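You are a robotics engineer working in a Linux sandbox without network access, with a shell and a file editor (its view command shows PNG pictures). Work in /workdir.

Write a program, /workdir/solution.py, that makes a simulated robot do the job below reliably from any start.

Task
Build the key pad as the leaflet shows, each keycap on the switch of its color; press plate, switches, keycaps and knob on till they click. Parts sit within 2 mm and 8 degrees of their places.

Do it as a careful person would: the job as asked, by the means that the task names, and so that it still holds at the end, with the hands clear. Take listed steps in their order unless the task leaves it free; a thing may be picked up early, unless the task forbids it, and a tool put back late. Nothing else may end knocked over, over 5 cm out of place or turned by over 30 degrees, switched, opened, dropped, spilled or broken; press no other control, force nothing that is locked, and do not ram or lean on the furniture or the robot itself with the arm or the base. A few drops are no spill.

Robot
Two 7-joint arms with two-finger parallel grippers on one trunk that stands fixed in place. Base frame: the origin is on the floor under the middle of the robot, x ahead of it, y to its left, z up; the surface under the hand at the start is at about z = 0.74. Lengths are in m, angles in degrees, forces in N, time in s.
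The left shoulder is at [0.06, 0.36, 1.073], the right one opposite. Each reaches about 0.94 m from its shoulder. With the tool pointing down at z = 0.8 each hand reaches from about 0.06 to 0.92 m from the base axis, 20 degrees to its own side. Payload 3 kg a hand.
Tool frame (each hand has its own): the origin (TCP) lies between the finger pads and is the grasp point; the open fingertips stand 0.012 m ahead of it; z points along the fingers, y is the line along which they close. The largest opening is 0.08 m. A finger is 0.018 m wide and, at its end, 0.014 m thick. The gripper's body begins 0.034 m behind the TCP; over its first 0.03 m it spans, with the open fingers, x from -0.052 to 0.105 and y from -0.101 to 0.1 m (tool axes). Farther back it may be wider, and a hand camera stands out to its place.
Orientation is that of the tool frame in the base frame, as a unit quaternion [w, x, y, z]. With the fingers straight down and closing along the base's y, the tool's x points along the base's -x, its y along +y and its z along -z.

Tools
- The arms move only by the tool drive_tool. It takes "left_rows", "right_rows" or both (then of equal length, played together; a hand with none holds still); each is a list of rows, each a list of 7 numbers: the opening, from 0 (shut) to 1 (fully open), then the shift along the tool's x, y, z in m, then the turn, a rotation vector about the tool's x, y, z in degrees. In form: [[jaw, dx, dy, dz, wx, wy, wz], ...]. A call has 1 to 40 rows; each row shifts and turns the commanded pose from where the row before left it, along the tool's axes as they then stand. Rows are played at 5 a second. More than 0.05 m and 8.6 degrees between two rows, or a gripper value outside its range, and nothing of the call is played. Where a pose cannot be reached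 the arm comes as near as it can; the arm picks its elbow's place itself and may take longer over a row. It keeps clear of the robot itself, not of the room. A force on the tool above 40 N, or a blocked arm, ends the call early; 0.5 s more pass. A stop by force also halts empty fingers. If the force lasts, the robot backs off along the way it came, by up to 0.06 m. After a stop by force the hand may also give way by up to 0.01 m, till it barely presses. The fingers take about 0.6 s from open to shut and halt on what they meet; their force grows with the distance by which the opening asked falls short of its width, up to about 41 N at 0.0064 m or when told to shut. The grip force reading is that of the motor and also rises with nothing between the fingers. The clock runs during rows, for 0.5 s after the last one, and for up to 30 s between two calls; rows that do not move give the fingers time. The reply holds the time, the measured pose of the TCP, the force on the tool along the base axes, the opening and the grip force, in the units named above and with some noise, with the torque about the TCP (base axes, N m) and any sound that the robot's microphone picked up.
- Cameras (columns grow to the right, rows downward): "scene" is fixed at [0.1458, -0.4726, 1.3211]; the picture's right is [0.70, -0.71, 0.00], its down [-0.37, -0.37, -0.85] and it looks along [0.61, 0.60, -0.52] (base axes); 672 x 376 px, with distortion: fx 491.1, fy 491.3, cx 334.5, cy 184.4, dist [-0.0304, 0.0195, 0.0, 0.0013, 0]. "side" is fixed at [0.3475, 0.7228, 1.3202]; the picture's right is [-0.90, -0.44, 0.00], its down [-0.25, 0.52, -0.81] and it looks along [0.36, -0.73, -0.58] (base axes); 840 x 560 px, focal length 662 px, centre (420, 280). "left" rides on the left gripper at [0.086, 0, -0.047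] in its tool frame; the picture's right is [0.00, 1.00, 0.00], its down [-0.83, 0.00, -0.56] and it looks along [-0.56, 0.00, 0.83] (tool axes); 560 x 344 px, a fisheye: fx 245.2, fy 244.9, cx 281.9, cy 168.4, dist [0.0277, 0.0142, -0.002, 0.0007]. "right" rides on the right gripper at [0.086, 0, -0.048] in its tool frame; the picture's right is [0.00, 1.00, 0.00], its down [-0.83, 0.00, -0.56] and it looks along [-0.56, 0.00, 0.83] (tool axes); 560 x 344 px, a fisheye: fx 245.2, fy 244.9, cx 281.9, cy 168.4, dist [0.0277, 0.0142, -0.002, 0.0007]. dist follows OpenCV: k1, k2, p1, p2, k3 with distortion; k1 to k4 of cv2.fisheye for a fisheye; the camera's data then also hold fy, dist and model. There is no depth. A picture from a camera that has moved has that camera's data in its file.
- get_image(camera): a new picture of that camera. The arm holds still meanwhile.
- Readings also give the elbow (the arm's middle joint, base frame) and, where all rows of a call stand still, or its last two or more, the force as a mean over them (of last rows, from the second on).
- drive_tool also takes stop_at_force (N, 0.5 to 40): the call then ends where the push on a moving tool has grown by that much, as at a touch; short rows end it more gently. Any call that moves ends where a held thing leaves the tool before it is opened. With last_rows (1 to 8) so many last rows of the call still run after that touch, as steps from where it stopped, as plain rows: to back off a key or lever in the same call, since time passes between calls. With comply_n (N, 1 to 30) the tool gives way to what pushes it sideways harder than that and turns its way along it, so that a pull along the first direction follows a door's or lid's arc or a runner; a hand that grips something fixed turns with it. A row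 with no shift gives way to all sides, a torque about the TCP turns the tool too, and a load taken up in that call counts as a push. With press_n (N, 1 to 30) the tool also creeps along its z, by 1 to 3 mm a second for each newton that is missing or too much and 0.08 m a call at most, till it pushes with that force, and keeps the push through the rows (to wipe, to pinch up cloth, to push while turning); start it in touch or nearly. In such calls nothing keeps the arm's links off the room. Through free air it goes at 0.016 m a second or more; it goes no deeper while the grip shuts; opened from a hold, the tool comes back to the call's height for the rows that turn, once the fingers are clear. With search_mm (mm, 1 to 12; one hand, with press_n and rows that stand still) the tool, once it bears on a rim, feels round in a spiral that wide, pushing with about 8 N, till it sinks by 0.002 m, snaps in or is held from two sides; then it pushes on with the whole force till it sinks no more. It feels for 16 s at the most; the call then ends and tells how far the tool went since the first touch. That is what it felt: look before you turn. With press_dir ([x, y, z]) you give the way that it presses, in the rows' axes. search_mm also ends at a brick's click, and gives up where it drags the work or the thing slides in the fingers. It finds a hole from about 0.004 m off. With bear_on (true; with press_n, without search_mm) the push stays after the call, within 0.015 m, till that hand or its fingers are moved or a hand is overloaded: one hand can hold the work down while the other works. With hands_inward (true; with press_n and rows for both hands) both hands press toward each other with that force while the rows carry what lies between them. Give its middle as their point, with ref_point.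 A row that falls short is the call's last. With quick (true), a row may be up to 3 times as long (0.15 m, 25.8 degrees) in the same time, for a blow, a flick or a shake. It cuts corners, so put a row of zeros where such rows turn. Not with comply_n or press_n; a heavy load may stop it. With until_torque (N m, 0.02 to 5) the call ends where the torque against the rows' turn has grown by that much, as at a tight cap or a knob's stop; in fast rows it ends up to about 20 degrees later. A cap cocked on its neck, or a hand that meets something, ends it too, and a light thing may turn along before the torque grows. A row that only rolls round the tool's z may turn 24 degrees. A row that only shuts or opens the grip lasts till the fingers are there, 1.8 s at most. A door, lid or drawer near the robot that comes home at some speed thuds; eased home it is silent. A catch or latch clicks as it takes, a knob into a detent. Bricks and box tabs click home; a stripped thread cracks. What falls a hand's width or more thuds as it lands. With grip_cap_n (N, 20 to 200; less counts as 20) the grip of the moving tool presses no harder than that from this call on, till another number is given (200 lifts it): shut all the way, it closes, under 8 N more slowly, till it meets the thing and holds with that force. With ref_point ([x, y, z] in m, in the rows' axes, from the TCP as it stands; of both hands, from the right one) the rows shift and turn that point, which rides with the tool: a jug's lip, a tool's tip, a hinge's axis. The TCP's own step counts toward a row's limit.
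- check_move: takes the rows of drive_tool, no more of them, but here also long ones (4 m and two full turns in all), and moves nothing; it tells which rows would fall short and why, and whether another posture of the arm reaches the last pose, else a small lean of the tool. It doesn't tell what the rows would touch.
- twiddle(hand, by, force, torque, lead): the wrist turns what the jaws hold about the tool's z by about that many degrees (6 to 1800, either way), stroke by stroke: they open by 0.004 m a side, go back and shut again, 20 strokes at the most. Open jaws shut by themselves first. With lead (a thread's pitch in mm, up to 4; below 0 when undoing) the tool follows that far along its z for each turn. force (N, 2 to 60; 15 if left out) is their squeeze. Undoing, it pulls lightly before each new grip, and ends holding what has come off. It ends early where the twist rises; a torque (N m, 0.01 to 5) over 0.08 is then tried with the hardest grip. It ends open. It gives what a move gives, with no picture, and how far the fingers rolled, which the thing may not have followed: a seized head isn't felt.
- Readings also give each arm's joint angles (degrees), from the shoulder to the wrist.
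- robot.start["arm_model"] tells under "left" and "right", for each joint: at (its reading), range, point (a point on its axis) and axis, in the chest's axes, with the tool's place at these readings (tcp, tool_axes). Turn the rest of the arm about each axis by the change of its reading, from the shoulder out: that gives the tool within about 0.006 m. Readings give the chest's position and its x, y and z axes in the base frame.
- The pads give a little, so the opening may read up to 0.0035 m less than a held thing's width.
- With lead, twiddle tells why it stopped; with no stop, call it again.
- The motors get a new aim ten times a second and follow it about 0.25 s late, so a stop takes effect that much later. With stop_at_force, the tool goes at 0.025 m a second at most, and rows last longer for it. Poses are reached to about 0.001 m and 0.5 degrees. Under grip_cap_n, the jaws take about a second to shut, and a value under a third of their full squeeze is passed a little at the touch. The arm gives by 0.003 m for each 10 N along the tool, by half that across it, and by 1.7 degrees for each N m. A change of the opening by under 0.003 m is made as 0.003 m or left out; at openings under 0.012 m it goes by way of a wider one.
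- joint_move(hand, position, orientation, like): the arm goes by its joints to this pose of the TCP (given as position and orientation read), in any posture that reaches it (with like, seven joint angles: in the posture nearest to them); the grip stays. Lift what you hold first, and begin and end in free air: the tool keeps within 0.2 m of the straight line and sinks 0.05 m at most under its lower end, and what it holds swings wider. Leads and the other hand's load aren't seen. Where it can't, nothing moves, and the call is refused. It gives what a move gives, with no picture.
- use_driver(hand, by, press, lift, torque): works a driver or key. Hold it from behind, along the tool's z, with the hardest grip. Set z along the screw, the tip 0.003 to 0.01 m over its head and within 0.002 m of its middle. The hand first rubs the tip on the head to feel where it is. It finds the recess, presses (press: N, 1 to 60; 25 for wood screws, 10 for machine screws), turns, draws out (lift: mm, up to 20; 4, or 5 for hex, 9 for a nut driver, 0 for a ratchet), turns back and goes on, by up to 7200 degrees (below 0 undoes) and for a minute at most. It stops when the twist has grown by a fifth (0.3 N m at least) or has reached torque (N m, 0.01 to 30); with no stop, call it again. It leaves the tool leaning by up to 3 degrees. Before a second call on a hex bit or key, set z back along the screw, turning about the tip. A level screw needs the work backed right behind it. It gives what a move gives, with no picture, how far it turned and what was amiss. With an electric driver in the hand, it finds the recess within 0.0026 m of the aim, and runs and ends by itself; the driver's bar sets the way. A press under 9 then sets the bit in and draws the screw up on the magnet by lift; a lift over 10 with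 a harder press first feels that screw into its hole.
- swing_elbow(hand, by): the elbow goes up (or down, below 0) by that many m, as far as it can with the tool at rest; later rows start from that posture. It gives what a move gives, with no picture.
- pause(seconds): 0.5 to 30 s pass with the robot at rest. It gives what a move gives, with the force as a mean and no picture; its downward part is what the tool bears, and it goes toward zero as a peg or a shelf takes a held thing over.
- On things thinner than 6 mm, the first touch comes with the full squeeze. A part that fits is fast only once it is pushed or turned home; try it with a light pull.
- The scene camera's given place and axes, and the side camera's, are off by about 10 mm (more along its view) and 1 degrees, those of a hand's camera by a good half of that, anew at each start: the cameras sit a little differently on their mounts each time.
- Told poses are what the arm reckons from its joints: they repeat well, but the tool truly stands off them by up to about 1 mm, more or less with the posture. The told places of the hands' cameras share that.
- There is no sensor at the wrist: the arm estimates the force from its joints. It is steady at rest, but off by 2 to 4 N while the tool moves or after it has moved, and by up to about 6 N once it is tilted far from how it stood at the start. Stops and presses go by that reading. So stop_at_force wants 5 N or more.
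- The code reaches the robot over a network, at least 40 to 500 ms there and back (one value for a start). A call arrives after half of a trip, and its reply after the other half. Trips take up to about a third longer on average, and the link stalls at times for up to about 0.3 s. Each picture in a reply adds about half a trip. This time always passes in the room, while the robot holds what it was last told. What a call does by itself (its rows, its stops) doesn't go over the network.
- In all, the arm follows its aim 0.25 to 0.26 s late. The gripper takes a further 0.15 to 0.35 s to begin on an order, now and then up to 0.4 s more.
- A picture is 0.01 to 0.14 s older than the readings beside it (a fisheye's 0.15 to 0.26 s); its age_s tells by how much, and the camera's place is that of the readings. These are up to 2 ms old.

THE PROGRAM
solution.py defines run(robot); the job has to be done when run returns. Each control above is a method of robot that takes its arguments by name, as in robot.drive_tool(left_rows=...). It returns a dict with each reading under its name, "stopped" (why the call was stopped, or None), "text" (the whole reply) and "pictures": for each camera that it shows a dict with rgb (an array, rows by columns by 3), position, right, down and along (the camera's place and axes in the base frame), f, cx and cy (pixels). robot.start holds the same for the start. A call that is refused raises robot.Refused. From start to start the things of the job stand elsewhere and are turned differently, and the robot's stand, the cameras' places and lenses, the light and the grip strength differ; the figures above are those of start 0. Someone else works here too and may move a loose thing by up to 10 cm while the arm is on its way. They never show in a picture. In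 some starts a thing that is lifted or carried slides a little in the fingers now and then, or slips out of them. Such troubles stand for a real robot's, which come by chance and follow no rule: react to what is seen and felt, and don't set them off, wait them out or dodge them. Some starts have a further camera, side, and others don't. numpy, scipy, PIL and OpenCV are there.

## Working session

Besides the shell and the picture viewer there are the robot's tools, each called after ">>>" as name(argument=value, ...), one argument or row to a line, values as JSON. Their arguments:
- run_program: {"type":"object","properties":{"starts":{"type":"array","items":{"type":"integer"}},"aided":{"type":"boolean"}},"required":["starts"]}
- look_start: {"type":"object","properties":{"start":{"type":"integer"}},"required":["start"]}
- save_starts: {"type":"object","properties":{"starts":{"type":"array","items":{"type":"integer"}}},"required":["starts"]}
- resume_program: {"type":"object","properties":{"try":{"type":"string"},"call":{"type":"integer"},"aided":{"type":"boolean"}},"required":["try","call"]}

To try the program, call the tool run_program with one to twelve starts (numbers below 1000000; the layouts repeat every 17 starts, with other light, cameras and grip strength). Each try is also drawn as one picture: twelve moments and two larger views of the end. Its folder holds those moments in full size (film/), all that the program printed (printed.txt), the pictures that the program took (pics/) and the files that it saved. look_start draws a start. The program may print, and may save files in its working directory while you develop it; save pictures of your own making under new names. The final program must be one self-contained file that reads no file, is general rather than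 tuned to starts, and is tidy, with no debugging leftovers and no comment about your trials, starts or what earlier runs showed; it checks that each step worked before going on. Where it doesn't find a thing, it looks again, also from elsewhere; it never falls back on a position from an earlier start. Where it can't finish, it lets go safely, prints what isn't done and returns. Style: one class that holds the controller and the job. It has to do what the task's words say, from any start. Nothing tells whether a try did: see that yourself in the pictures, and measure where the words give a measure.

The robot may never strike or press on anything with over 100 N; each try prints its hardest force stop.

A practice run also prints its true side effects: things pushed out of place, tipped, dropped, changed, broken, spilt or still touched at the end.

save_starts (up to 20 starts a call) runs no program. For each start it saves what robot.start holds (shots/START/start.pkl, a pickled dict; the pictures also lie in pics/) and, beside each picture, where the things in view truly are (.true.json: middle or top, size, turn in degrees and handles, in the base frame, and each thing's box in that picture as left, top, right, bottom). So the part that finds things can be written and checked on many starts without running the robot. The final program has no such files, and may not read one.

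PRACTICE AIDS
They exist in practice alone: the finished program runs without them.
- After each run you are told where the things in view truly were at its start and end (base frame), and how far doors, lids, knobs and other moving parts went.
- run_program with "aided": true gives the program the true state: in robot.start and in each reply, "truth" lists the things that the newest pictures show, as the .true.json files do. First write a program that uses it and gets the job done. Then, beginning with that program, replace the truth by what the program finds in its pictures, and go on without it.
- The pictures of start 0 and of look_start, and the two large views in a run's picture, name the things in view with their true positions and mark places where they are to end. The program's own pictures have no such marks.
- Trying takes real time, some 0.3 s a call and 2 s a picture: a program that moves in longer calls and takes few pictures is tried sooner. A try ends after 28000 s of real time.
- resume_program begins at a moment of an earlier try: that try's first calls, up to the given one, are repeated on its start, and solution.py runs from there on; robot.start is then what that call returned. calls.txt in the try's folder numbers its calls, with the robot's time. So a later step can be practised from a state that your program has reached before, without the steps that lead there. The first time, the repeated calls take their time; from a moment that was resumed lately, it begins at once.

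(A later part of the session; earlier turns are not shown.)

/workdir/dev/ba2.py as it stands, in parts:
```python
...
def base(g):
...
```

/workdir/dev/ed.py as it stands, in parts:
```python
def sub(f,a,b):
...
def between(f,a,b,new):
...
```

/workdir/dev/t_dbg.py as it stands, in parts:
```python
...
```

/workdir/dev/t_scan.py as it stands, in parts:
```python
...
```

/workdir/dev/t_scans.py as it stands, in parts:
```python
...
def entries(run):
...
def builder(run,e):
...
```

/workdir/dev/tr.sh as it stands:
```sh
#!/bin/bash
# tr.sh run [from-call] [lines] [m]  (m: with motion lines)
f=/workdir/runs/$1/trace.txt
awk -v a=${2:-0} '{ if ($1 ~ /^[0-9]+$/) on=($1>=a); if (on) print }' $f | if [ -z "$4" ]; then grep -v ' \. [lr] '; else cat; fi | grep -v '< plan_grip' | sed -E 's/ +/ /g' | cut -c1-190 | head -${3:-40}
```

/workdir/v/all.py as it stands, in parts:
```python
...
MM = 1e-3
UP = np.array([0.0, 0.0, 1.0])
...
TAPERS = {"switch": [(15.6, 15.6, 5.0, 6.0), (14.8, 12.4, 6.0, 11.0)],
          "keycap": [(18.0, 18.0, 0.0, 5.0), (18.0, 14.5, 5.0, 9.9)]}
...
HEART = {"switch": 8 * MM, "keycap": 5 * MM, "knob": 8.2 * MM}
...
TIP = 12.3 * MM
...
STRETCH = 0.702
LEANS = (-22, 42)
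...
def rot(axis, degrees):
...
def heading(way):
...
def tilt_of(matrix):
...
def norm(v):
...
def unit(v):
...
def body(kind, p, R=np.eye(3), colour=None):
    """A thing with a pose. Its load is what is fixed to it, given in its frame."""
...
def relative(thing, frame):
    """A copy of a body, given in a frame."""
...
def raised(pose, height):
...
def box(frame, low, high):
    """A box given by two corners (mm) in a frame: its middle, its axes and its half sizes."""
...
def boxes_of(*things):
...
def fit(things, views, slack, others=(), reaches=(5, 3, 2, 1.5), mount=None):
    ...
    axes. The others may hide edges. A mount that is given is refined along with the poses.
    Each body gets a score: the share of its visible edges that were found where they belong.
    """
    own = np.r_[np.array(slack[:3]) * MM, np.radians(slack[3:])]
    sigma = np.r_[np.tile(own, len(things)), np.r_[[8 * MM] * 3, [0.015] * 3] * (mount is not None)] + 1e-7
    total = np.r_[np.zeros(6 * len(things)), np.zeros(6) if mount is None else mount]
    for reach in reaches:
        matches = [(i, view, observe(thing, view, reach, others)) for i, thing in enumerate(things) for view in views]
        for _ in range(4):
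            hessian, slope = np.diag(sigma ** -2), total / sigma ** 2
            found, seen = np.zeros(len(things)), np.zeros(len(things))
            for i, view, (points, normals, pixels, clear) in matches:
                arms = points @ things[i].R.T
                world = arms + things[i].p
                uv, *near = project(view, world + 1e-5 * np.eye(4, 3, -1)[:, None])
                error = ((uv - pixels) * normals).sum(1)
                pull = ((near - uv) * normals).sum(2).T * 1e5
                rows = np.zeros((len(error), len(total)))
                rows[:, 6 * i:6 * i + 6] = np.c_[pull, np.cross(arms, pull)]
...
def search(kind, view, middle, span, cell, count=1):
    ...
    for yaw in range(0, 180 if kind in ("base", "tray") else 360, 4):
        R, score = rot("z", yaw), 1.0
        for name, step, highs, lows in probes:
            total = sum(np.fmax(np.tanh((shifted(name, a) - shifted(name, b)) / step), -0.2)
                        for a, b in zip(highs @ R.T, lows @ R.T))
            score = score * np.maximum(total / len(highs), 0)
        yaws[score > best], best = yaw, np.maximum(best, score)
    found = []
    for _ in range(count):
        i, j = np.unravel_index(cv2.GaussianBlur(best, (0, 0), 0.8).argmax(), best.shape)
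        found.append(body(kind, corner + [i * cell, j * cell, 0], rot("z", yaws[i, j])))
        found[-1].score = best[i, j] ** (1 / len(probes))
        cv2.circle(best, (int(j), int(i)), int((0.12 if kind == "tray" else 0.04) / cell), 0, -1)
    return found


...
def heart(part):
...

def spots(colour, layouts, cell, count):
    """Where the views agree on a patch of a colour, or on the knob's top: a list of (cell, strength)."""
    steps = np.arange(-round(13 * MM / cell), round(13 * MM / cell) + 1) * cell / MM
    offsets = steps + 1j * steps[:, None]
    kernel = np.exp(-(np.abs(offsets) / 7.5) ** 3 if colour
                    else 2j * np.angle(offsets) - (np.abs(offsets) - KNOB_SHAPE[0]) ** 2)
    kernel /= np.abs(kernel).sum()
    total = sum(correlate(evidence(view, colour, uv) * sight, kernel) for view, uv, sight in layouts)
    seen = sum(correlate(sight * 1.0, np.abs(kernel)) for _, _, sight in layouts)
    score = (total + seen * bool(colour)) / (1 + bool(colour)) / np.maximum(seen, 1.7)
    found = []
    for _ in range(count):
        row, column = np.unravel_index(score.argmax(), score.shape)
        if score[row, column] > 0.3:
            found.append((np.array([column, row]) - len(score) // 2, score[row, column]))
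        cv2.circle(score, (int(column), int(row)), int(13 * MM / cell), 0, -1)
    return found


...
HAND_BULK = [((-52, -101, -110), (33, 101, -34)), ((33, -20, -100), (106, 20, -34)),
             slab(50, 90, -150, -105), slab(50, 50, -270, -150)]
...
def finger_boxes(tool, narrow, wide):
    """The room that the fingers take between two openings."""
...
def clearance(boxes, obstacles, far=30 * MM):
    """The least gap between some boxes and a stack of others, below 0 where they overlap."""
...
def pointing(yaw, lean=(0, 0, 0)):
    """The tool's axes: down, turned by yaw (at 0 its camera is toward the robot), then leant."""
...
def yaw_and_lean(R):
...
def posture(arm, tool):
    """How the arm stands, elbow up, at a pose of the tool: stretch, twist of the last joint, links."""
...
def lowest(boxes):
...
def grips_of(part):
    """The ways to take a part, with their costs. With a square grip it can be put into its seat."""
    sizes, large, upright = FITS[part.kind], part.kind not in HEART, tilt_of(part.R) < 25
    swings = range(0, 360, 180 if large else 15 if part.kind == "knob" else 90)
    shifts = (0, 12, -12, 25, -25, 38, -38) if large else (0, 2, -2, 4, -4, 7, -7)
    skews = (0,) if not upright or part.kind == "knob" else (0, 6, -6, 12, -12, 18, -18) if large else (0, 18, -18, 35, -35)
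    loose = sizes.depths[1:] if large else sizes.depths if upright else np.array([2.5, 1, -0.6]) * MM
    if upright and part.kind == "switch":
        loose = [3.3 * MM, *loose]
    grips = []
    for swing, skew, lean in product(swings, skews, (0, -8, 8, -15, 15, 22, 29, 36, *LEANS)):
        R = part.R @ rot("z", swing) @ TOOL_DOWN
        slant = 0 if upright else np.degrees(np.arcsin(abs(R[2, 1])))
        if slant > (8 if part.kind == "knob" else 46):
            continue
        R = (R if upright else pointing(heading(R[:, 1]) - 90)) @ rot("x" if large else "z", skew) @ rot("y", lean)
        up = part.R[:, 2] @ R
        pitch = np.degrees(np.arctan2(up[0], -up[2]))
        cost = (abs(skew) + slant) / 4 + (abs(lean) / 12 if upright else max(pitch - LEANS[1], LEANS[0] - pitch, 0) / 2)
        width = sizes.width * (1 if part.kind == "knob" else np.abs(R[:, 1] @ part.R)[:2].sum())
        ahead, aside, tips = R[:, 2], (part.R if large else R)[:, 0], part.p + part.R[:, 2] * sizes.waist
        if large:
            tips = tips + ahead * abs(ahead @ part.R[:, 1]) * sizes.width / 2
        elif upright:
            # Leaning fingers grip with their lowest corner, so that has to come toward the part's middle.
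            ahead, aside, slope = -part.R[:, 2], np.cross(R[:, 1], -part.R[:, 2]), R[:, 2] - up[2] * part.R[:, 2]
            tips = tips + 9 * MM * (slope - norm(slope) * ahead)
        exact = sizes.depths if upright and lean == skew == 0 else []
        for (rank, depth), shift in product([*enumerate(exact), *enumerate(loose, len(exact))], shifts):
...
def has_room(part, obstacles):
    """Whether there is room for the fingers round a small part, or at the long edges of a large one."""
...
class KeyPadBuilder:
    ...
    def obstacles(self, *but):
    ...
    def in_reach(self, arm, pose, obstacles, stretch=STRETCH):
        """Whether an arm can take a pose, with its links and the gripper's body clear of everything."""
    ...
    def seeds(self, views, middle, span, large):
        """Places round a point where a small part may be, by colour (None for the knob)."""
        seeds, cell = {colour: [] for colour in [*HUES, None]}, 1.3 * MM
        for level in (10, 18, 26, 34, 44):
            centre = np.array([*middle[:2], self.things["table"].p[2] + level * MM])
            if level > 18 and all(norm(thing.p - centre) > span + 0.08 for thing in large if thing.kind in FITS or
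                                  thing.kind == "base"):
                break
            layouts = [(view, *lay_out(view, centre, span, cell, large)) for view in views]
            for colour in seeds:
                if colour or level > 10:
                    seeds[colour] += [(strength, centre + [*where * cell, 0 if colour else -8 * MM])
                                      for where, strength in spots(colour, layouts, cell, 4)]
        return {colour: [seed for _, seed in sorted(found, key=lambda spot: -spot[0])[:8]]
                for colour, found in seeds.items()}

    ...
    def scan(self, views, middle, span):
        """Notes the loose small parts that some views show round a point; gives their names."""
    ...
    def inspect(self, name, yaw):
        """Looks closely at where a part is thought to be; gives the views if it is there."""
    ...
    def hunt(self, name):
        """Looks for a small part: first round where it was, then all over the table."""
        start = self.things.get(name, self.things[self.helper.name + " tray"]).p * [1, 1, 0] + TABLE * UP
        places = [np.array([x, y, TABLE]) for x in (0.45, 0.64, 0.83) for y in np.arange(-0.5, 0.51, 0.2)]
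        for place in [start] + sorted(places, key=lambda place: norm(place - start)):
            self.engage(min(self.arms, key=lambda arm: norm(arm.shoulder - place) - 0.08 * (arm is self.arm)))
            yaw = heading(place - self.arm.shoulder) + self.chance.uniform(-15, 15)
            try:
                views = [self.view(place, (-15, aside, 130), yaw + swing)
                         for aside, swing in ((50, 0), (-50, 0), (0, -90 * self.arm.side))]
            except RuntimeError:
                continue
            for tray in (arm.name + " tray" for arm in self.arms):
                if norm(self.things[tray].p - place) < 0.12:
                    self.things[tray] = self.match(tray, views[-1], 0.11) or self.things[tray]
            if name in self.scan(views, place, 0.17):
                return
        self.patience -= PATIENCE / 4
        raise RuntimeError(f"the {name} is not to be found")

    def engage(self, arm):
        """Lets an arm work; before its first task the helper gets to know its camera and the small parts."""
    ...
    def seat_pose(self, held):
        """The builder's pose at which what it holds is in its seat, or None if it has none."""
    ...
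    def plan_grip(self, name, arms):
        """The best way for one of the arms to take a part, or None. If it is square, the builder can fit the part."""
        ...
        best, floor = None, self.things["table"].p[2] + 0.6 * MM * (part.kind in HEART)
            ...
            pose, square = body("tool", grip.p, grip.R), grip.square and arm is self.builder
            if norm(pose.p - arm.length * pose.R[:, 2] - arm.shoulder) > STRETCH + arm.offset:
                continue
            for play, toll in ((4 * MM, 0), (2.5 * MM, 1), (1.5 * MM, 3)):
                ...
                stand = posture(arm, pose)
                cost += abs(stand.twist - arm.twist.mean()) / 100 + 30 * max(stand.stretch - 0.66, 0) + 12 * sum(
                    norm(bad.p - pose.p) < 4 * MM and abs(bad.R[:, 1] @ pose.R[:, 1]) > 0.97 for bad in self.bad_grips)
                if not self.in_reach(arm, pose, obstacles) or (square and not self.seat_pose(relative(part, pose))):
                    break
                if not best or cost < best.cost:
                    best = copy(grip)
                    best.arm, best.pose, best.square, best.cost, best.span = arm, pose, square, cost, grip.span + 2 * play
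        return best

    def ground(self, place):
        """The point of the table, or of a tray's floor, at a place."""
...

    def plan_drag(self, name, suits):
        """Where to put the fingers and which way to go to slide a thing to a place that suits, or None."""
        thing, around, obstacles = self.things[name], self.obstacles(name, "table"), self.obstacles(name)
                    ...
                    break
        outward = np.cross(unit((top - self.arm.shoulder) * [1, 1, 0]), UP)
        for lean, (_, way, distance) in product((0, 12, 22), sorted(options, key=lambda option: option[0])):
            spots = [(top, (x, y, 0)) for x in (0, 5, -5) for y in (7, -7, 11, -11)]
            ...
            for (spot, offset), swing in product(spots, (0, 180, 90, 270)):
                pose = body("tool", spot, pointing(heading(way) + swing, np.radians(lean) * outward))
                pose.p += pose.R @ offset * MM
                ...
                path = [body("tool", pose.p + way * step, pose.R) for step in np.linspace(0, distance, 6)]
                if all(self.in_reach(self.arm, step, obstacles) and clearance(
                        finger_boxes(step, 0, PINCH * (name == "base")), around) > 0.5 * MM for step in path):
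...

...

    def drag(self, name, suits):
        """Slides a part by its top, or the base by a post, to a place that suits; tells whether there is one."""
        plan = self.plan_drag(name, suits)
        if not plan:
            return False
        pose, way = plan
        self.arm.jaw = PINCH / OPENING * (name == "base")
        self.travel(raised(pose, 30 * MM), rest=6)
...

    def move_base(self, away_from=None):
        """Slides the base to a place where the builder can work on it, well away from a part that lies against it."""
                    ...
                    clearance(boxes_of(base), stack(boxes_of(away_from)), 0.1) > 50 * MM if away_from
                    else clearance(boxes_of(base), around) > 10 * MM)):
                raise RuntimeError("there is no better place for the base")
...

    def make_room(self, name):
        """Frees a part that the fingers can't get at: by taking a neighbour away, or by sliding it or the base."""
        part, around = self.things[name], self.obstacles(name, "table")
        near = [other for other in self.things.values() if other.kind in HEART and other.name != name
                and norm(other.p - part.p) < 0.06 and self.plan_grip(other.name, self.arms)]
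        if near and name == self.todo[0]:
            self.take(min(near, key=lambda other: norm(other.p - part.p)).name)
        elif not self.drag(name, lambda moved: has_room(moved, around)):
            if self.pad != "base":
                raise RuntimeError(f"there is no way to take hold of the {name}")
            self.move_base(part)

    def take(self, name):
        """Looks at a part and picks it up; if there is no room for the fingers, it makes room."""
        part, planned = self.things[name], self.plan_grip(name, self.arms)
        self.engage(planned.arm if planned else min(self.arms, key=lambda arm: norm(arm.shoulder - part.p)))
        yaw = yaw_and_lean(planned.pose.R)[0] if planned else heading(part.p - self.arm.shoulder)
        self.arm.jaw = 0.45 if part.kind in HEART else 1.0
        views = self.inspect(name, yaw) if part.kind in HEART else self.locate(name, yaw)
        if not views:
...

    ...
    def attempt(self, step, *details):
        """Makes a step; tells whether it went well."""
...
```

View /workdir/v/f.png

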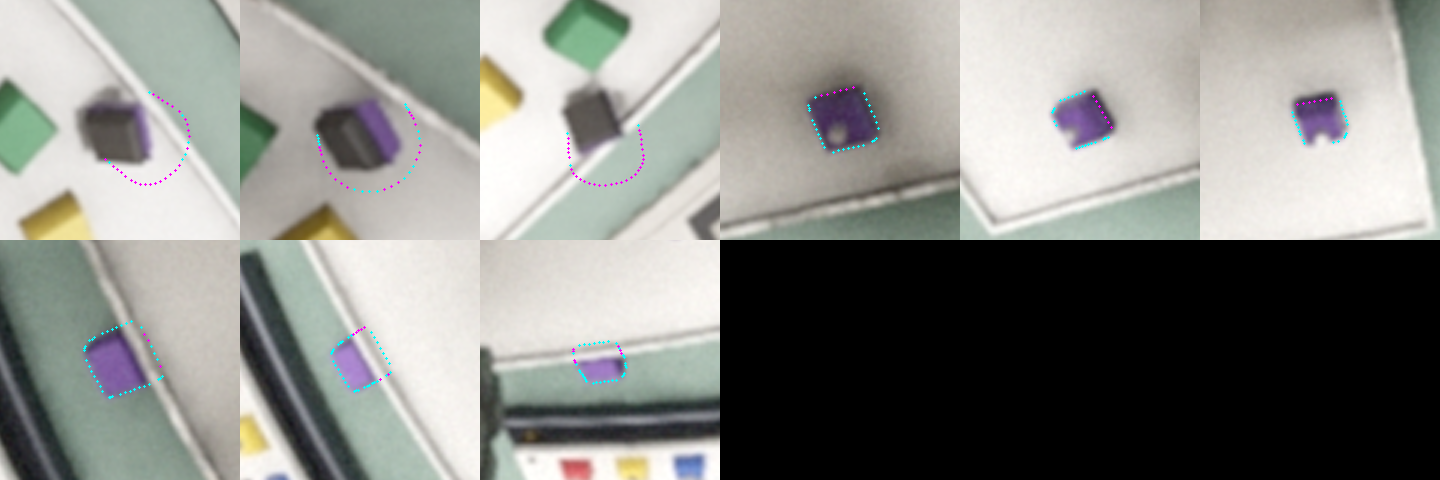

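```bash
cd /workdir/dev && python - <<'E'
from ed import *
sub('c','def spots(colour, layouts, cell, count):','def spots(colour, layouts, cell, least):')
sub('c','''    for _ in range(count):
        row, column = np.unravel_index(score.argmax(), score.shape)
        if score[row, column] > 0.3:''','''    for _ in range(4):
        row, column = np.unravel_index(score.argmax(), score.shape)
        if score[row, column] > least:''')
sub('f','''                if colour or level > 10:
''','''                # A switch that lies on its head shows little of its colour.
                least = 0.1 if self.todo[0] == f"{colour} switch" else 0.3
                if colour or level > 10:
''')
sub('f','spots(colour, layouts, cell, 4)','spots(colour, layouts, cell, least)')
sub('f','''            if name in self.scan(views, place, 0.17):
                return''','''            if name in self.scan(views, place, 0.17) and self.inspect(name, yaw):
                return''')
E
cat tl.py | head -20; python t_dbg.py "10:80:83:purple switch" "10:83:86:purple switch" 2>&1 | tail -40; cat ../v/sa.txt
```

```text
"""dev helpers: load the sources, draw overlays"""
import sys,pickle,glob,json,time
sys.path.insert(0,'/workdir/dev')
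from mont import mont
open('/workdir/v/all.py','w').write(''.join(open(_f).read() for _f in sorted(glob.glob('/workdir/src/[a-y]_*.py'))));exec(compile(''.join(open(_f).read() for _f in sorted(glob.glob('/workdir/src/[a-y]_*.py'))),'/workdir/v/all.py','exec'))
np.set_printoptions(suppress=True,linewidth=170,precision=3)
def logview(e,mount=None):
    tag,h,r=e[:3];v=make_view(r['pictures'][h])
    if mount is not None:set_mount(v,mount)
    if h+'_position' in r:
        q=r[h+'_orientation'];v.tool=body('tool',r[h+'_position'],Rotation.from_quat([q[1],q[2],q[3],q[0]]).as_matrix())
        v.blocks=blinds(v.tool,r[h+'_gripper_width'])
    return v
def overlay(v,things,k=4,size=None,reach=1.5,gamma=.7):
    things=things if isinstance(things,list) else [things]
    im=cv2.resize((255*v.rgb**gamma).astype(np.uint8),None,fx=k,fy=k,interpolation=cv2.INTER_CUBIC)
    for t in things:
        P,n,q,w=observe(t,v,reach);uv=project(v,P@t.R.T+t.p)
        for a,b,c,m in zip(uv,q,w,n):
            good=abs((a-b)@m)<.8 and c>.2
10:80:83:purple switch [616. 104. 750.] 125 old purple switch [676.3  56.4 743. ] y148 t0 s0.00 c0.00
    seed [-1.  5. -0.] purple switch [623.  104.9 748.5] y63 t91 s0.75 c0.30 [-1.  4. -2.]
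    seed [-3.  1.  8.] purple switch [623.  103.6 750.7] y1 t106 s0.90 c0.54 [ 0.  3. -2.]
   ['yellow keycap', 'green keycap', 'purple switch']
10:83:86:purple switch [616. 104. 750.] 125 old purple switch [676.3  56.4 743. ] y148 t0 s0.00 c0.00
    seed [-1. -1. -0.] purple switch [622.7 100.5 753.3] y-31 t115 s0.60 c0.76 [-0. -1. -0.]
    seed [-3.  1.  8.] purple switch [622.6 100.5 753. ] y-34 t112 s0.65 c0.73 [-0. -1. -0.]
   ['yellow keycap', 'green keycap', 'purple switch']
037_start1 32 40 None     tilt ['purple keycap']
037_start1 80 83 orange switch ghost ['purple switch']    
037_start1 done 21 133s
037_start3 61 64 blue switch     tilt ['red keycap']
037_start3 done 30 122s
037_start10 80 83 purple switch   missed ['purple switch']  
037_start10 83 86 purple switch ghost ['orange keycap']    
037_start10 done 57 166s
037_start14 25 28 red switch     tilt ['red keycap']
037_start14 32 34 yellow switch ghost ['orange switch']    
```

```bash
cd /workdir/dev && cat > t_far2.py <<'E'
from t_scans import *
run='037_start1';E=list(entries(run));e=E[-1];s=builder(run,e);n='purple switch';part=s.things[n]
ob=s.obstacles(n);out=[]
for arm in s.arms:
  for d,l,yaw in product(range(-120,121,15),(15,20,25,30,35,40),range(0,360,15)):
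    way=rot('z',d)[:,0];R=pointing(yaw,np.radians(l)*np.cross(way,UP))
    pose=body('tool',heart(part)-TIP*R[:,2],R);pose.p[2]+=.741-lowest(finger_boxes(pose,.016,.03))
    st=posture(arm,pose)
    if st.stretch<.716 and arm.twist[0]+8<st.twist<arm.twist[1]-8:
        h=clearance([box(pose,*c) for c in HAND_BULK],ob);k=clearance(st.links,ob)
        out.append((round(min(h,k)*1e3),arm.name,d,l,yaw,round(st.stretch,3),round(h*1e3),round(k*1e3)))
for lim in (.702,.709,.716):
  print(lim)
  for o in sorted([o for o in out if o[5]<lim],key=lambda o:-o[0])[:6]: print(o)
E
python t_far2.py; cat ../v/sa.txt | tail -8
```

```text
0.702
(3, 'left', -30, 30, 15, np.float64(0.697), 3, 5)
(2, 'left', -30, 30, 60, np.float64(0.697), 2, 6)
(2, 'left', -30, 30, 165, np.float64(0.699), 2, 3)
(2, 'left', -30, 30, 180, np.float64(0.698), 2, 4)
(1, 'left', -30, 30, 30, np.float64(0.697), 1, 6)
(1, 'left', -30, 30, 270, np.float64(0.697), 1, 6)
0.709
(8, 'left', -30, 25, 60, np.float64(0.707), 10, 8)
(8, 'left', -30, 25, 255, np.float64(0.707), 8, 8)
(7, 'left', -30, 25, 15, np.float64(0.707), 8, 7)
(7, 'left', -30, 25, 30, np.float64(0.707), 7, 8)
(6, 'left', -30, 25, 45, np.float64(0.707), 6, 8)
(6, 'left', -30, 25, 75, np.float64(0.707), 6, 8)
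0.716
(10, 'left', -45, 25, 45, np.float64(0.711), 10, 17)
(10, 'left', -45, 25, 150, np.float64(0.712), 10, 15)
(10, 'left', -45, 25, 225, np.float64(0.711), 10, 17)
(9, 'left', -45, 25, 0, np.float64(0.711), 9, 16)
(9, 'left', -45, 25, 15, np.float64(0.711), 9, 17)
(9, 'left', -45, 25, 255, np.float64(0.711), 9, 17)
037_start10 83 86 purple switch ghost ['orange keycap']    
037_start10 done 57 166s
037_start14 25 28 red switch     tilt ['red keycap']
037_start14 32 34 yellow switch ghost ['orange switch']    
037_start14 done 87 113s
037_start9 28 31 red switch   missed ['blue keycap']  
037_start9 42 44 blue switch     tilt ['green keycap']
037_start9 49 51 green switch     tilt ['knob']
```

```bash
cd /workdir/dev && python - <<'E'
from ed import *
sub('d','''    skews = (0,) if not upright or part.kind == "knob" else (0, 6, -6, 12, -12, 18, -18) if large else (0, 18, -18, 35, -35)
''','''    skews = (0, 6, -6, 12, -12, 18, -18) if large and upright else (0, 18, -18, 35, -35) if part.kind in TAPERS else (0,)
''')
sub('d','(0, -8, 8, -15, 15, 22, 29, 36, *LEANS)','(0, -8, 8, -15, 15, 22, 26, 30, 36, *LEANS)')
sub('d','''        width = sizes.width * (1 if part.kind == "knob" else np.abs(R[:, 1] @ part.R)[:2].sum())
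''','''        width = sizes.width * (1 if part.kind == "knob" else np.abs(R[:, 1] @ part.R) @ [1, 1, 0.8 * (not large)])
''')
sub('g','''            if norm(pose.p - arm.length * pose.R[:, 2] - arm.shoulder) > STRETCH + arm.offset:
''','''            if norm(pose.p - arm.length * pose.R[:, 2] - arm.shoulder) > STRETCH + arm.offset + 0.006:
''')
sub('g','''                cost += abs(stand.twist - arm.twist.mean()) / 100 + 30 * max(stand.stretch - 0.66, 0) + 12 * sum(
                    norm(bad.p - pose.p) < 4 * MM and abs(bad.R[:, 1] @ pose.R[:, 1]) > 0.97 for bad in self.bad_grips)
                if not self.in_reach(arm, pose, obstacles) or (square and not self.seat_pose(relative(part, pose))):
                    break
''','''                cost += abs(stand.twist - arm.twist.mean()) / 100 + 30 * max(stand.stretch - 0.66, 0)
                cost += 10 * (stand.stretch > STRETCH) + 12 * sum(
                    norm(bad.p - pose.p) < 4 * MM and abs(bad.R[:, 1] @ pose.R[:, 1]) > 0.97 for bad in self.bad_grips)
                if (not self.in_reach(arm, pose, obstacles, STRETCH + 0.006)
                        or square and not self.seat_pose(relative(part, pose))):
                    break
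''')
sub('g','product((0, 12, 22), sorted(options','product((0, 12, 20, 26), sorted(options')
sub('g','''                if all(self.in_reach(self.arm, step, obstacles) and clearance(''','''                if all(self.in_reach(self.arm, step, obstacles, STRETCH + 0.006) and clearance(''')
E
cat > t_far3.py <<'E'
from t_scans import *
run='037_start1';E=list(entries(run));e=E[-1];s=builder(run,e);n='purple switch';part=s.things[n]
t=time.time();g=s.plan_grip(n,s.arms);print(g and (g.arm.name,g.cost,g.pose.p*1e3,yaw_and_lean(g.pose.R)[0],180-tilt_of(g.pose.R),g.span),time.time()-t)
rng=np.random.default_rng(0)
for x in (.36,.42,.48,.6,.66,.72,.78,.81,.84,.87):
  row=''
  for y in np.arange(-.28,.21,.04):
    p=body('switch',[x,y,.74],rot('z',rng.uniform(0,360))@rot('y',rng.choice([78,103,136])),'purple');p.p[2]+=s.ground([x,y])[2]-lowest(boxes_of(p))-.001;s.things[n]=p
    if clearance(boxes_of(raised(p,.003)),s.obstacles(n,'table'))<0: row+='  # ';continue
    g=s.plan_grip(n,s.arms);row+=' %s%2d'%(g.arm.name[0],g.cost) if g else '  - '
  print(x,row,flush=True)
E
timeout 500 python t_far3.py; cat ../v/sa.txt | tail -8
```

```text
None 0.795936107635498
0.36   -   -   -   -  r71 r62  -  r96  -   -  r80 r57 r41
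0.42   #   -   -   -   -   -   -   -   -   -   -  r62 r78
0.48   #   #   #   #   #   #   #   #   #   #   -  r40 l83
0.6   #   #  r32 r85 r66 r95 r94  #   #  r79 l93  #  l59
0.66   #   #  r52 r43 r54  #   #  r40 r63 l64 r31 l72 l52
0.72   #   #  r45 r31  #   #   #   #  r63 l68 l66  #   - 
0.78   #   #  r35 r55  #   #   #   #  l63 r50 l50 l48 l60
0.81   #   #  r43 r30  #   #   -   #   #   #   #   #  l39
0.84  r72 r43 r57 r45 r55  -  r115  -  l63 l55 l83 l60 l55
0.87  r64 r60 r73 r88 r76  -   -   -  l110 l79 l37 l35 l57
037_start14 done 87 113s
037_start9 28 31 red switch   missed ['blue keycap']  
037_start9 42 44 blue switch     tilt ['green keycap']
037_start9 49 51 green switch     tilt ['knob']
037_start9 75 77 orange switch ghost ['purple switch']    
037_start9 117 119 green keycap     tilt ['purple keycap']
037_start9 done 113 132s
037_start0 33 36 red switch ghost ['purple switch']    
```

```bash
cd /workdir/dev && cat mkres.py x20.py; cat ../mk.sh; tail -5 ../runs/037_start1/trace.txt | cut -c1-150; ./tr.sh 037_start1 523 30
```

```text
"""mkres.py run picture-index|c<call> script.py : builds solution.py that restores the logged state; prints the call to resume from"""
import sys,pickle,base64,subprocess,zlib
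run,k,script=sys.argv[1:4]
import glob
L=[e for f in sorted(glob.glob(f'/workdir/runs/{run}/log*.pkl')) for e in pickle.load(open(f,'rb'))['log']]
e=[x for x in L if x['call']<=int(k[1:])][-1] if k[0]=='c' else L[int(k)]
st={a:e.get(a) for a in 'things held pad colours todo arms builder arm'.split()}
open('/workdir/v/state.py','w').write('''
STATE=%r
def restore(robot):
    import base64,zlib
    e=pickle.loads(zlib.decompress(base64.b64decode(STATE)));s=Logged(robot)
    s.things=e['things'];s.pad=e['pad'];s.colours=e['colours'];s.todo=e['todo']
    for a in s.arms:
        a.mount[:],a.level,a.jaw=e['arms'][a.name]
        if a.name==e['builder']: s.builder=a
        else: s.helper=a
    for a in s.arms:
        s.arm=a;s.look()
    s.arm=[a for a in s.arms if a.name==e['arm']][0];s.arm.held=e['held']
    return s
def run(robot):
    s=restore(robot)
    try: script(s)
    except Exception: traceback.print_exc(limit=-3)
    finally: s.save();print('calls',s.robot.n,'todo',s.todo[:2])
'''%base64.b64encode(zlib.compress(pickle.dumps(st))).decode())
subprocess.run(['/workdir/mk.sh','/workdir/v/state.py',script]);print('call',e['call'],'t',e['t'],e['tag'])
def run(robot):
    s=Logged(robot)
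    try: s.build();s.leave()
    except KeyError as e: print('ABORT',e) if 'repeats' in str(e) else traceback.print_exc(limit=-3)
    except Exception: traceback.print_exc(limit=-3)
    finally: s.save();print('calls',s.robot.n,'pictures',len(s.log),'t',s.readings['t'],'todo',s.todo[:1])
#!/bin/bash
# mk.sh [dev files]: builds solution.py from src (+ dev files)
cd /workdir; if [ $# -gt 0 ]; then cat src/[a-y]_*.py dev/logged.py "$@" > solution.py; else cat src/[a-z]_*.py > solution.py; fi; python3 -m py_compile solution.py && wc -l solution.py
 631  134  1651       < plan_drag purple switch None  (1.0s)
 631  134  1651     < drag  False  (1.0s)
 631  134  1651   ! make_room RuntimeError('there is no way to take hold of the purple switch')
 631  134  1651 ! take RuntimeError('there is no way to take hold of the purple switch')
 631  134  1651 > recover []
 523 96 1258 ! line_up RuntimeError('the purple switch has slipped out of the fingers')
 523 96 1258 ! insert RuntimeError('the purple switch has slipped out of the fingers')
 523 96 1258 > recover []
 523 96 1258 > take [purple switch]
 523 96 1258 > inspect [purple switch, 22.83]
 527 98 1264 < track left tray True <tray [710.58 94.38 738.78] y-0.1 t0.0 s1.00> (0.0s)
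 527 98 1264 < scan 
 <purple switch [727.58 -15.62 747.82] y72.8 t0.0 s0.46> true [113.42 12.62 -11.82] t140 (8.4s)
 527 98 1264 > inspect [purple switch, 22.83]
 531 100 1277 < track left tray True <tray [710.35 94.1 738.64] y0.0 t0.1 s1.00> (0.0s)
 531 100 1277 < scan 
 <purple keycap [729.92 -3.87 739.23] y-2.0 t0.0 s0.68> true [ 0.08 -1.13 0.77] t0 (7.5s)
 531 100 1277 > hunt [purple switch]
 538 103 1296 < match left tray <tray [710.91 94.1 739.04] y-0.2 t0.3 s1.00> (0.1s)
 538 103 1296 < track left tray True <tray [710.51 93.66 739. ] y-0.0 t0.2 s1.00> (0.0s)
 538 103 1296 < track right tray False <tray [ 700.32 -327.2 741.87] y175.5 t0.0 s0.88> (0.0s)
 538 103 1296 < scan 
 <red keycap [699.59 83.58 742.03] y120.2 t0.0 s1.00> true [-0.59 0.42 1.97] t0
 <orange keycap [631.42 165.07 742.25] y70.5 t0.0 s0.84> true [-0.42 -0.07 1.75] t0
 <yellow keycap [638.3 125.12 741.75] y90.5 t0.0 s1.00> true [-0.3 -0.12 2.25] t0
 <green keycap [638.31 80.8 741.94] y0.5 t0.0 s1.00> true [-0.31 0.2 2.06] t0
 <blue keycap [638.26 36.58 742.07] y0.3 t0.0 s1.00> true [-0.26 0.42 1.93] t0
 <purple keycap [730.47 -3.84 738.2 ] y-2.4 t0.0 s0.52> true [-0.47 -1.16 1.8 ] t0
 <knob [697.73 142.75 749.71] y78.4 t85.9 s0.78> true [ 0.27 10.25 -5.71] t0 (26.2s)
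 540 103 1327 * swing_elbow right [ 38. 30. -20. 105. 13. 47. -13.] -> [ 38. 30. -20. 105. 13. 47. -13.] [ 0.1 0. -0.1]
 547 106 1338 < track left tray True <tray [710.67 93.3 739.39] y-0.0 t0.2 s1.00> (0.0s)
 547 106 1338 < track right tray True <tray [ 701.09 -328.08 742.2 ] y175.5 t0.0 s1.00> (0.0s)
 547 106 1338 < scan 
 <red keycap [699.68 82.77 742.91] y32.6 t0.0 s1.00> true [-0.68 1.23 1.09] t0
 <green keycap [637.98 78.18 744.09] y88.3 t0.0 s1.00> true [ 0.02 2.82 -0.09] t0
```

```bash
cd /workdir/dev && python - <<'E'
from ed import *
sub('g','''        for lean, (_, way, distance) in product((0, 12, 20, 26), sorted(options, key=lambda option: option[0])):
''','''        leans = [0 * UP] + [np.radians(lean) * rot("z", aside) @ outward for lean in (12, 20, 26) for aside in (0, 15, -15)]
        for lean, (_, way, distance) in product(leans, sorted(options, key=lambda option: option[0])[:8]):
''')
sub('g','pointing(heading(way) + swing, np.radians(lean) * outward))','pointing(heading(way) + swing, lean))')
sub('g','''        part, around = self.things[name], self.obstacles(name, "table")
        near = [''','''        part, around = self.things[name], self.obstacles(name, "table")
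        reach = max(norm((part.p - self.arm.shoulder)[:2]) - 0.03, 0.77)
        near = [''')
sub('g','lambda moved: has_room(moved, around)):','lambda moved: has_room(moved, around) and norm((moved.p - self.arm.shoulder)[:2]) < reach):')
E
cat > t_far4.py <<'E'
from t_scans import *
run='037_start1';E=list(entries(run));e=E[-1];s=builder(run,e);n='purple switch';part=s.things[n];around=s.obstacles(n,'table');print(s.arm.name)
for s.arm in s.arms:
  t=time.time();reach=norm((part.p - s.arm.shoulder)[:2]) - 0.03
  r=s.plan_drag(n,lambda m: has_room(m,around) and norm((m.p-s.arm.shoulder)[:2])<reach);print(s.arm.name,r and (r[0].p*1e3,yaw_and_lean(r[0].R),r[1]*1e3),time.time()-t)
E
python t_far4.py; tail -8 ../v/sa.txt
```

```text
right
left None 0.11240983009338379
right None 0.7594685554504395
037_start9 42 44 blue switch     tilt ['green keycap']
037_start9 49 51 green switch     tilt ['knob']
037_start9 75 77 orange switch ghost ['purple switch']    
037_start9 117 119 green keycap     tilt ['purple keycap']
037_start9 done 113 132s
037_start0 33 36 red switch ghost ['purple switch']    
037_start0 61 64 purple switch ghost ['purple switch']    
037_start0 80 82 red keycap ghost ['yellow keycap']    
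```

```bash
cd /workdir/dev && python - <<'E'
from ed import *
sub('g','''    def plan_drag(self, name, suits):
        """Where to put the fingers and which way to go to slide a thing to a place that suits, or None."""''','''    def plan_drag(self, name, suits, arm):
        """Where to put an arm's fingers and which way to go to slide a thing to a place that suits, or None."""''')
sub('g','outward = np.cross(unit((top - self.arm.shoulder)','outward = np.cross(unit((top - arm.shoulder)')
sub('g','if all(self.in_reach(self.arm, step, obstacles, STRETCH + 0.006)','if all(self.in_reach(arm, step, obstacles, STRETCH + 0.006)')
sub('g','''    def drag(self, name, suits):
        """Slides a part by its top, or the base by a post, to a place that suits; tells whether there is one."""
        plan = self.plan_drag(name, suits)
        if not plan:
            return False
        pose, way = plan
''','''    def drag(self, name, suits, arm):
        """Slides a part by its top, or the base by a post, to a place that suits; tells whether the arm can."""
        plan = self.plan_drag(name, suits, arm)
        if not plan:
            return False
        pose, way = plan
        self.engage(arm)
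''')
sub('g','''                    else clearance(boxes_of(base), around) > 10 * MM)):''','''                    else clearance(boxes_of(base), around) > 10 * MM), self.builder):''')
between('g','''    def make_room(self, name):''','''    def take(self, name):''','''    def make_room(self, name):
        """Frees a part that the fingers can't get at: by taking a neighbour away, or by sliding it or the base."""
        part, around = self.things[name], self.obstacles(name, "table")

        def distance(thing):
            return min(norm((thing.p - arm.shoulder)[:2]) for arm in self.arms)

        aims = [lambda moved: has_room(moved, around) and distance(moved) < max(distance(part) - 0.025, 0.77)]
        aims += [lambda moved: distance(moved) < distance(part) - 0.012] * (part.kind in HEART)
        near = [other for other in self.things.values() if other.kind in HEART and other.name != name
                and norm(other.p - part.p) < 0.06 and self.plan_grip(other.name, self.arms)]
        if near and name == self.todo[0]:
            self.take(min(near, key=lambda other: norm(other.p - part.p)).name)
        elif not any(self.drag(name, aim, arm) for aim, arm in product(aims, sorted(self.arms, key=lambda arm: arm is not self.arm))):
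            if self.pad != "base":
                raise RuntimeError(f"there is no way to take hold of the {name}")
            self.move_base(part)

''')
E
cat > t_far4.py <<'E'
from t_scans import *
run='037_start1';E=list(entries(run));e=E[-1];s=builder(run,e);n='purple switch'
def drag(name,suits,arm):
  t=time.time();r=s.plan_drag(n,suits,arm);print(arm.name,r and (r[0].p*1e3,yaw_and_lean(r[0].R),r[1]*1e3),time.time()-t);return False
s.drag=drag;s.make_room(n)
E
python t_far4.py 2>&1 | head -5; tail -4 ../v/sa.txt; ./tr.sh 037_start0 0 1000 | awk '$2>=58 && $2<=66' | head -20
```

```text
right None 0.7992210388183594
left (array([828.44 ,   3.743, 772.317]), (np.float64(32.94961393126494), array([-0.147, -0.316,  0.   ])), array([-36.923, -23.932,   0.   ])) 0.3643169403076172
right (array([827.166,  -1.344, 772.208]), (np.float64(92.94961393126496), array([ 0.145, -0.318,  0.   ])), array([-15.979,  -0.823,   0.   ])) 0.7085442543029785
left (array([826.504,  -2.198, 771.521]), (np.float64(62.94961393126495), array([-0.147, -0.316,  0.   ])), array([-14.25 ,   7.276,   0.   ])) 0.6790087223052979
Traceback (most recent call last):
037_start0 33 36 red switch ghost ['purple switch']    
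037_start0 61 64 purple switch ghost ['purple switch']    
037_start0 80 82 red keycap ghost ['yellow keycap']    
037_start0 112 114 green keycap     tilt ['knob']
 301 59 624 < track right tray True <tray [690.69 -94.78 739.2 ] y-0.1 t0.1 s0.93> (0.0s)
 301 59 624 < scan 
 301 59 624 < inspect (7.7s)
 301 59 624 > pick [orange switch, <grip left sq1 c0.2 o23.6 [684.64 -36.45 762.58] y-93 l0>, [<>, <>]]
 310 60 649 < pick None <orange switch [ 0.44 -0. 19.2 ] y90.0 t179.7 s0.00> (0.1s)
 310 60 649 > insert []
 310 60 649 > line_up []
 312 60 653 * swing_elbow left [ 2. 36. 21. 105. -18. 43. -119.] -> [ 13. 34. 9. 106. -8. 42. -126.] [-0.1 -0.1 0. ]
 314 61 656 < check_hold [<orange switch [-5.99 -0.82 18.82] y89.9 t175.2 s0.00>, 0.9231] <orange switch [ 0.44 -0. 19.2 ] y90.0 t179.7 s0.00> true [ 0.3 -0.33 19.4 ] t0 (0.1s)
 314 61 656 < track plate True <plate [653.64 103.71 764.09] y-152.6 t0.2 s0.92> (0.1s)
 314 61 656 < line_up <tool [658. 122.82 778.33] y27.4 t179.6 s0.00> (0.2s)
 314 61 656 > feel_in [<tool [658. 122.82 778.33] y27.4 t179.6 s0.00>, <>, False]
 316 61 660 > push [<tool [658. 122.82 778.33] y27.4 t179.6 s0.00>]
 324 61 671 < push True (0.0s)
 326 61 675 > hunt [purple switch]
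 335 64 694 < match right tray <tray [688.79 -95.16 739.37] y0.0 t0.2 s0.97> (0.1s)
 335 64 694 < track right tray True <tray [688.93 -95.04 739.28] y0.0 t0.2 s0.99> (0.0s)
 335 64 694 < scan 
```

```bash
cd /workdir/dev && cat > x32.py <<'E'
def script(s):
    s.cap=260;name=s.todo[0]
    while name in s.todo and s.patience>0:
        s.patience-=1;s.attempt(s.advance,name)
E
python mkres.py 037_start1 -1 dev/x32.py; tail -3 ../runs/037_start1/calls.txt
```

```text
1841 solution.py
call 631 t 1650.7 inspect
629 1649.0 s drive_tool
630 1650.7 s drive_tool
631 1650.9 s get_image
```

>>> resume_program(
  try="037_start1",
  call=631,
  aided=true,
)

```text
start 1: the program ran to its end; ended at 1837 s after 76 calls; force stops 0; side effects: none; picture: runs/040_start1/film.png
truly, at the start (base frame, m): pad base middle [0.735, -0.081, 0.754], turned -10.0 degrees; pad circuit board middle [0.626, -0.395, 0.765], turned 86.0 degrees; switch plate middle [0.745, -0.33, 0.757], turned 86.0 degrees; red switch middle [0.722, 0.029, 0.752], turned 130.0 degrees; yellow switch middle [0.8, 0.136, 0.752], turned 57.0 degrees; blue switch middle [0.748, 0.153, 0.752], turned -152.0 degrees; green switch middle [0.785, 0.037, 0.752], turned 90.0 degrees; orange switch middle [0.791, 0.172, 0.752], turned 42.0 degrees; purple switch middle [0.785, 0.081, 0.752], turned 90.0 degrees; red keycap middle [0.699, 0.084, 0.749], turned 31.0 degrees; yellow keycap middle [0.638, 0.125, 0.749], turned 90.0 degrees; blue keycap middle [0.638, 0.037, 0.749], turned 90.0 degrees; green keycap middle [0.638, 0.081, 0.749], turned 90.0 degrees; orange keycap middle [0.631, 0.165, 0.749], turned 70.0 degrees; purple keycap middle [0.73, -0.005, 0.745], turned -93.0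 degrees; volume knob middle [0.698, 0.153, 0.752], turned 107.0 degrees
truly, at the end (base frame, m): pad base middle [0.739, -0.081, 0.754], turned -10.0 degrees; pad circuit board middle [0.739, -0.081, 0.77], turned -10.0 degrees; switch plate middle [0.739, -0.081, 0.763], turned -10.0 degrees; red switch middle [0.703, -0.06, 0.768], turned -10.0 degrees; yellow switch middle [0.728, -0.064, 0.768], turned -10.0 degrees; blue switch middle [0.754, -0.069, 0.768], turned -10.0 degrees; green switch middle [0.698, -0.089, 0.768], turned -10.0 degrees; orange switch middle [0.723, -0.094, 0.768], turned -10.0 degrees; purple switch middle [0.749, -0.098, 0.768], turned -100.0 degrees; red keycap middle [0.679, 0.084, 0.749], turned 23.0 degrees; yellow keycap middle [0.624, 0.133, 0.749], turned 82.0 degrees; blue keycap middle [0.613, 0.045, 0.749], turned 83.0 degrees; green keycap middle [0.619, 0.089, 0.749], turned 83.0 degrees; orange keycap middle [0.623, 0.173, 0.749], turned 62.0 degrees; purple keycap middle [0.725, -0.012, 0.745], turned -98.0 degrees; volume knob middle [0.688, 0.153, 0.752], turned 100.0 degrees
calls 76 todo ['red keycap', 'yellow keycap']
```

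```bash
cd /workdir/dev && ./tr.sh 040_start1 0 90 m | cut -c1-170; cat ../v/sa.txt | tail -12
```

```text
 2 2 1651 > take [purple switch]
 2 2 1651 > inspect [purple switch, 24.33]
 3 2 1658 . r 20 [792.6 -79.7 836.2] F [ 1.4 -0.3 0.9] w36.0 
 4 2 1659 . r 2 [792.6 -81.1 804.8] F [ 1.6 -1.6 -0.1] w36.0 
 6 3 1664 . r 19 [749.4 6.5 825. ] F [ 2. -1.3 -0.6] w36.0 
 7 3 1666 . r 2 [749.4 6.4 795.4] F [ 3.1 -0.9 -0.9] w36.0 
 8 4 1666 < track left tray True <tray [710.57 94.65 738.79] y-0.1 t0.1 s1.00> (0.0s)
 8 4 1666 < scan 
 <purple switch [846.33 -4.13 748.81] y1.9 t126.6 s0.79> true [ -5.33 1.13 -12.81] t140 (2.7s)
 8 4 1666 < inspect (2.9s)
 8 4 1666 > make_room [purple switch]
 8 4 1666 > drag [purple switch, f, right]
 8 4 1666 < plan_drag purple switch None (0.8s)
 8 4 1666 < drag False (0.8s)
 8 4 1666 > drag [purple switch, f, left]
 8 4 1666 < plan_drag purple switch [<tool [828.75 4.76 771.01] y-146.5 t160.0 s0.00>, [-33.97 -21.13 0. ]] (0.4s)
 9 4 1676 . r 19 [ 560.5 -519.3 1081.9] F [ 1.2 -0.1 0.9] w36.0 
 10 4 1681 . l 22 [829.1 5.1 831.3] F [ 1.1 -0.8 0.3] w0.0 
 11 4 1684 . l 2 [828.6 4.6 800.4] F [ 0.6 -0.1 0.4] w0.0 
 12 4 1688 . l 17 [827.4 5. 767.9] F [-0.3 0.9 0.3] w0.0 
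 13 4 1692 . l 14 [793.5 -17.8 757.2] F [ 1.8 -0.8 1.9] w0.0 
 14 4 1694 . l 6 [793.7 -16.9 791.3] F [-0.4 -0.3 0. ] w0.0 
 14 4 1694 < drag True (0.5s)
 14 4 1694 > take [purple switch]
 14 4 1694 > inspect [purple switch, -40.28]
 15 4 1701 . l 25 [739.7 -33.2 824.1] F [ 0.8 -0.9 0.1] w36.0 
 16 4 1702 . l 2 [739.3 -33.7 793.9] F [-0.1 0.4 -0.3] w36.0 
 18 5 1709 . l 24 [770.8 45.3 824.2] F [ 0.1 -1. -0.2] w36.0 
 19 5 1710 . l 2 [771.6 44.7 794.2] F [-0.7 0.8 -0.1] w36.0 
 20 6 1710 < track left tray False <tray [710.57 94.65 738.79] y-0.1 t0.1 s1.00> (0.0s)
 20 6 1710 < scan 
 <purple switch [845.49 -3.75 752.15] y-14.2 t138.6 s0.74> true [ -4.49 0.75 -16.15] t140 (3.0s)
 20 6 1710 > inspect [purple switch, -40.28]
 21 6 1719 . l 19 [741.8 -23.1 825.5] F [-0.1 0.2 -0.3] w36.0 
 22 6 1720 . l 2 [741.6 -22.5 796. ] F [ 0.1 -0.4 -1.3] w36.0 
 24 7 1724 . l 11 [776.4 61.9 826.4] F [-0.8 -0.8 -0.1] w36.0 
 25 7 1726 . l 2 [776.4 62.4 796.1] F [-0.8 0.4 0.5] w36.0 
 26 8 1726 < track left tray False <tray [710.57 94.65 738.79] y-0.1 t0.1 s1.00> (0.0s)
 26 8 1726 < scan 
 <purple switch [845.52 -4.31 751.87] y-7.3 t137.0 s0.86> true [ -4.52 1.31 -15.87] t140 (2.3s)
 26 8 1726 < inspect (2.5s)
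 26 8 1726 < inspect (5.6s)
 26 8 1726 > pick [purple switch, <grip left sq0 c117.9 o33.3 [840.26 -0.46 762.12] y118 l42>, [<>, <>]]
 27 8 1735 . l 25 [841.4 -0.3 823.6] F [ 0.9 -0.6 0.4] w33.1 
 28 8 1737 . l 2 [840. -0.4 794.8] F [ 0.7 0.9 -0.6] w33.1 
 30 9 1740 . l 5 [840.4 -0.5 774. ] F [ 1.5 1. -0.6] w33.1 
 31 9 1742 . l 7 [839.6 -0.7 762.3] F [ 0.8 -0.5 -0.6] w33.1 
 32 9 1744 . l 0 [839.8 -0.5 762.8] F [1. 0.7 0.3] w14.6 
 33 9 1746 . l 5 [839.2 -0.1 786.3] F [ 1.5 -0. 0.9] w14.6 
 34 9 1748 . l 0 [839.3 -0.1 786.3] F [ 1.6 -0.2 1.1] w14.2 
 34 9 1748 < pick None <purple switch [-2.8 -0. 10.09] y-90.0 t59.7 s0.00> (0.1s)
 34 9 1748 > set_down []
 34 9 1748 < plan_drop <tool [709.92 44.08 762.23] y72.5 t158.0 s0.00> (0.4s)
 35 9 1756 . l 36 [709.8 44.6 826.1] F [-0.3 0.2 -1. ] w14.2 
 36 9 1756 * swing_elbow left [ -4. 54. 34. 85. -7. 46. -86.] -> [ 8. 50. 18. 85. 12. 47. -95.] [-0.1 -0.4 0.4]
 37 9 1760 . l 5 [710.2 44.4 771.5] F [-0.7 -0.3 0.2] w14.2 
 38 9 1762 . l 5 [710.8 44.3 767.1] F [-0.6 -0.3 -1.3] w14.2 stopped in row 6 (left hand): the force on the tool changed 
 39 9 1764 . l 3 [710.9 44.4 767.1] F [ 0.5 -0.4 0.3] w14.2 stopped in row 4 (left hand): the force on the tool changed 
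 40 9 1765 . l 0 [710.9 44.2 767.1] F [ 0.2 -0.5 0.1] w25.2 
 41 9 1768 . l 5 [710.6 44.7 794.6] F [-1.4 -1.6 -0.1] w25.2 
 41 9 1768 > take [purple switch]
 42 9 1772 . l 20 [ 560.5 520.3 1109.8] F [-1. -1.6 0.4] w25.2 
 43 9 1774 . l 2 [ 560.3 520.3 1079.3] F [-0.1 -0.7 -0.7] w25.2 
 43 9 1774 > inspect [purple switch, 54.22]
 44 9 1779 . r 19 [758. 2.4 808. ] F [ 2.3 -1.5 0.4] w36.0 
 46 10 1782 . r 5 [688.7 74.4 808. ] F [ 2.2 -1.5 0.3] w36.0 
 47 11 1782 < track left tray False <tray [710.57 94.65 738.79] y-0.1 t0.1 s1.00> (0.0s)
 47 11 1782 < scan 
 <red keycap [679.53 83.35 742.89] y22.9 t0.0 s1.00> true [-0.53 0.65 1.11] t0
 <purple keycap [725.64 -12.39 738.52] y82.2 t0.0 s0.78> true [-0.64 0.39 1.48] t0
 <purple switch [705.03 40.03 743.35] y79.7 t0.0 s0.76> true [-0.03 0.97 0.65] t0 (4.2s)
 47 11 1782 < inspect (4.3s)
 47 11 1782 > pick [purple switch, <grip right sq1 c0.6 o23.6 [705.03 40.03 762.45] y80 l0>, [<>, <>]]
 48 11 1789 . r 5 [705.2 40. 794.8] F [ 1.9 -0.1 1.6] w24.0 
 50 12 1791 . r 5 [704.7 40. 774.5] F [ 0.9 -0.8 1.4] w24.0 
 51 12 1795 . r 12 [705.5 40. 756. ] F [-0.6 -3.5 6.8] w24.2 
 52 12 1796 . r 2 [705.1 39.7 759.7] F [ 1.2 -2.2 -0.3] w24.0 
 53 12 1798 . r 1 [705. 39.7 763.1] F [ 1.2 -1.4 -0.7] w24.0 
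 54 12 1800 . r 0 [705. 39.7 763.1] F [ 1.2 -1.4 -0.8] w13.0 
 55 12 1802 . r 5 [704.9 39.8 787.1] F [ 2.2 -0.6 1. ] w13.0 
 56 12 1804 . r 0 [704.9 39.8 787.1] F [ 2.2 -0.6 1.2] w12.5 
 56 12 1804 < pick None <purple switch [-0.38 0. 19.4 ] y180.0 t179.9 s0.00> (0.1s)
 56 12 1804 > insert []
 56 12 1804 > line_up []
 57 12 1808 . r 18 [748. -99.4 844. ] F [ 0.9 -0.4 1.5] w12.5 
 58 12 1810 . r 4 [748.2 -99.5 813.6] F [ 1.1 -1.1 0.4] w12.5 
 59 13 1810 < check_hold [<purple switch [ 1.64 -0.04 17.88] y179.9 t179.7 s0.00>, 0.9231] <purple switch [-0.38 0. 19.4 ] y180.0 t179.9 s0.00> true [-0.9 -0.16 18.6 ] t0
 59 13 1810 < track plate True <plate [738.4 -82.44 763.93] y-10.2 t0.7 s0.99> (0.1s)
 59 13 1810 < line_up <tool [748.33 -99.37 778.32] y169.8 t179.3 s0.00> (0.2s)
 59 13 1810 > feel_in [<tool [748.33 -99.37 778.32] y169.8 t179.3 s0.00>, 0.0075, 0.0029]
037_start0 112 114 green keycap     tilt ['knob']
037_start0 145 147 knob     tilt ['knob']
037_start0 done 148 171s
037_start5 72 74 orange switch ghost ['yellow keycap']    
037_start5 104 106 green keycap ghost ['orange keycap']    
037_start5 113 115 orange keycap     tilt ['purple keycap']
037_start5 done 178 127s
037_start12 33 36 red switch   missed ['knob']  
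037_start12 65 67 purple switch ghost ['orange keycap']    
037_start12 77 79 red keycap     tilt ['blue keycap']
037_start12 88 90 blue keycap ghost ['orange keycap']    
037_start12 done 201 102s
```

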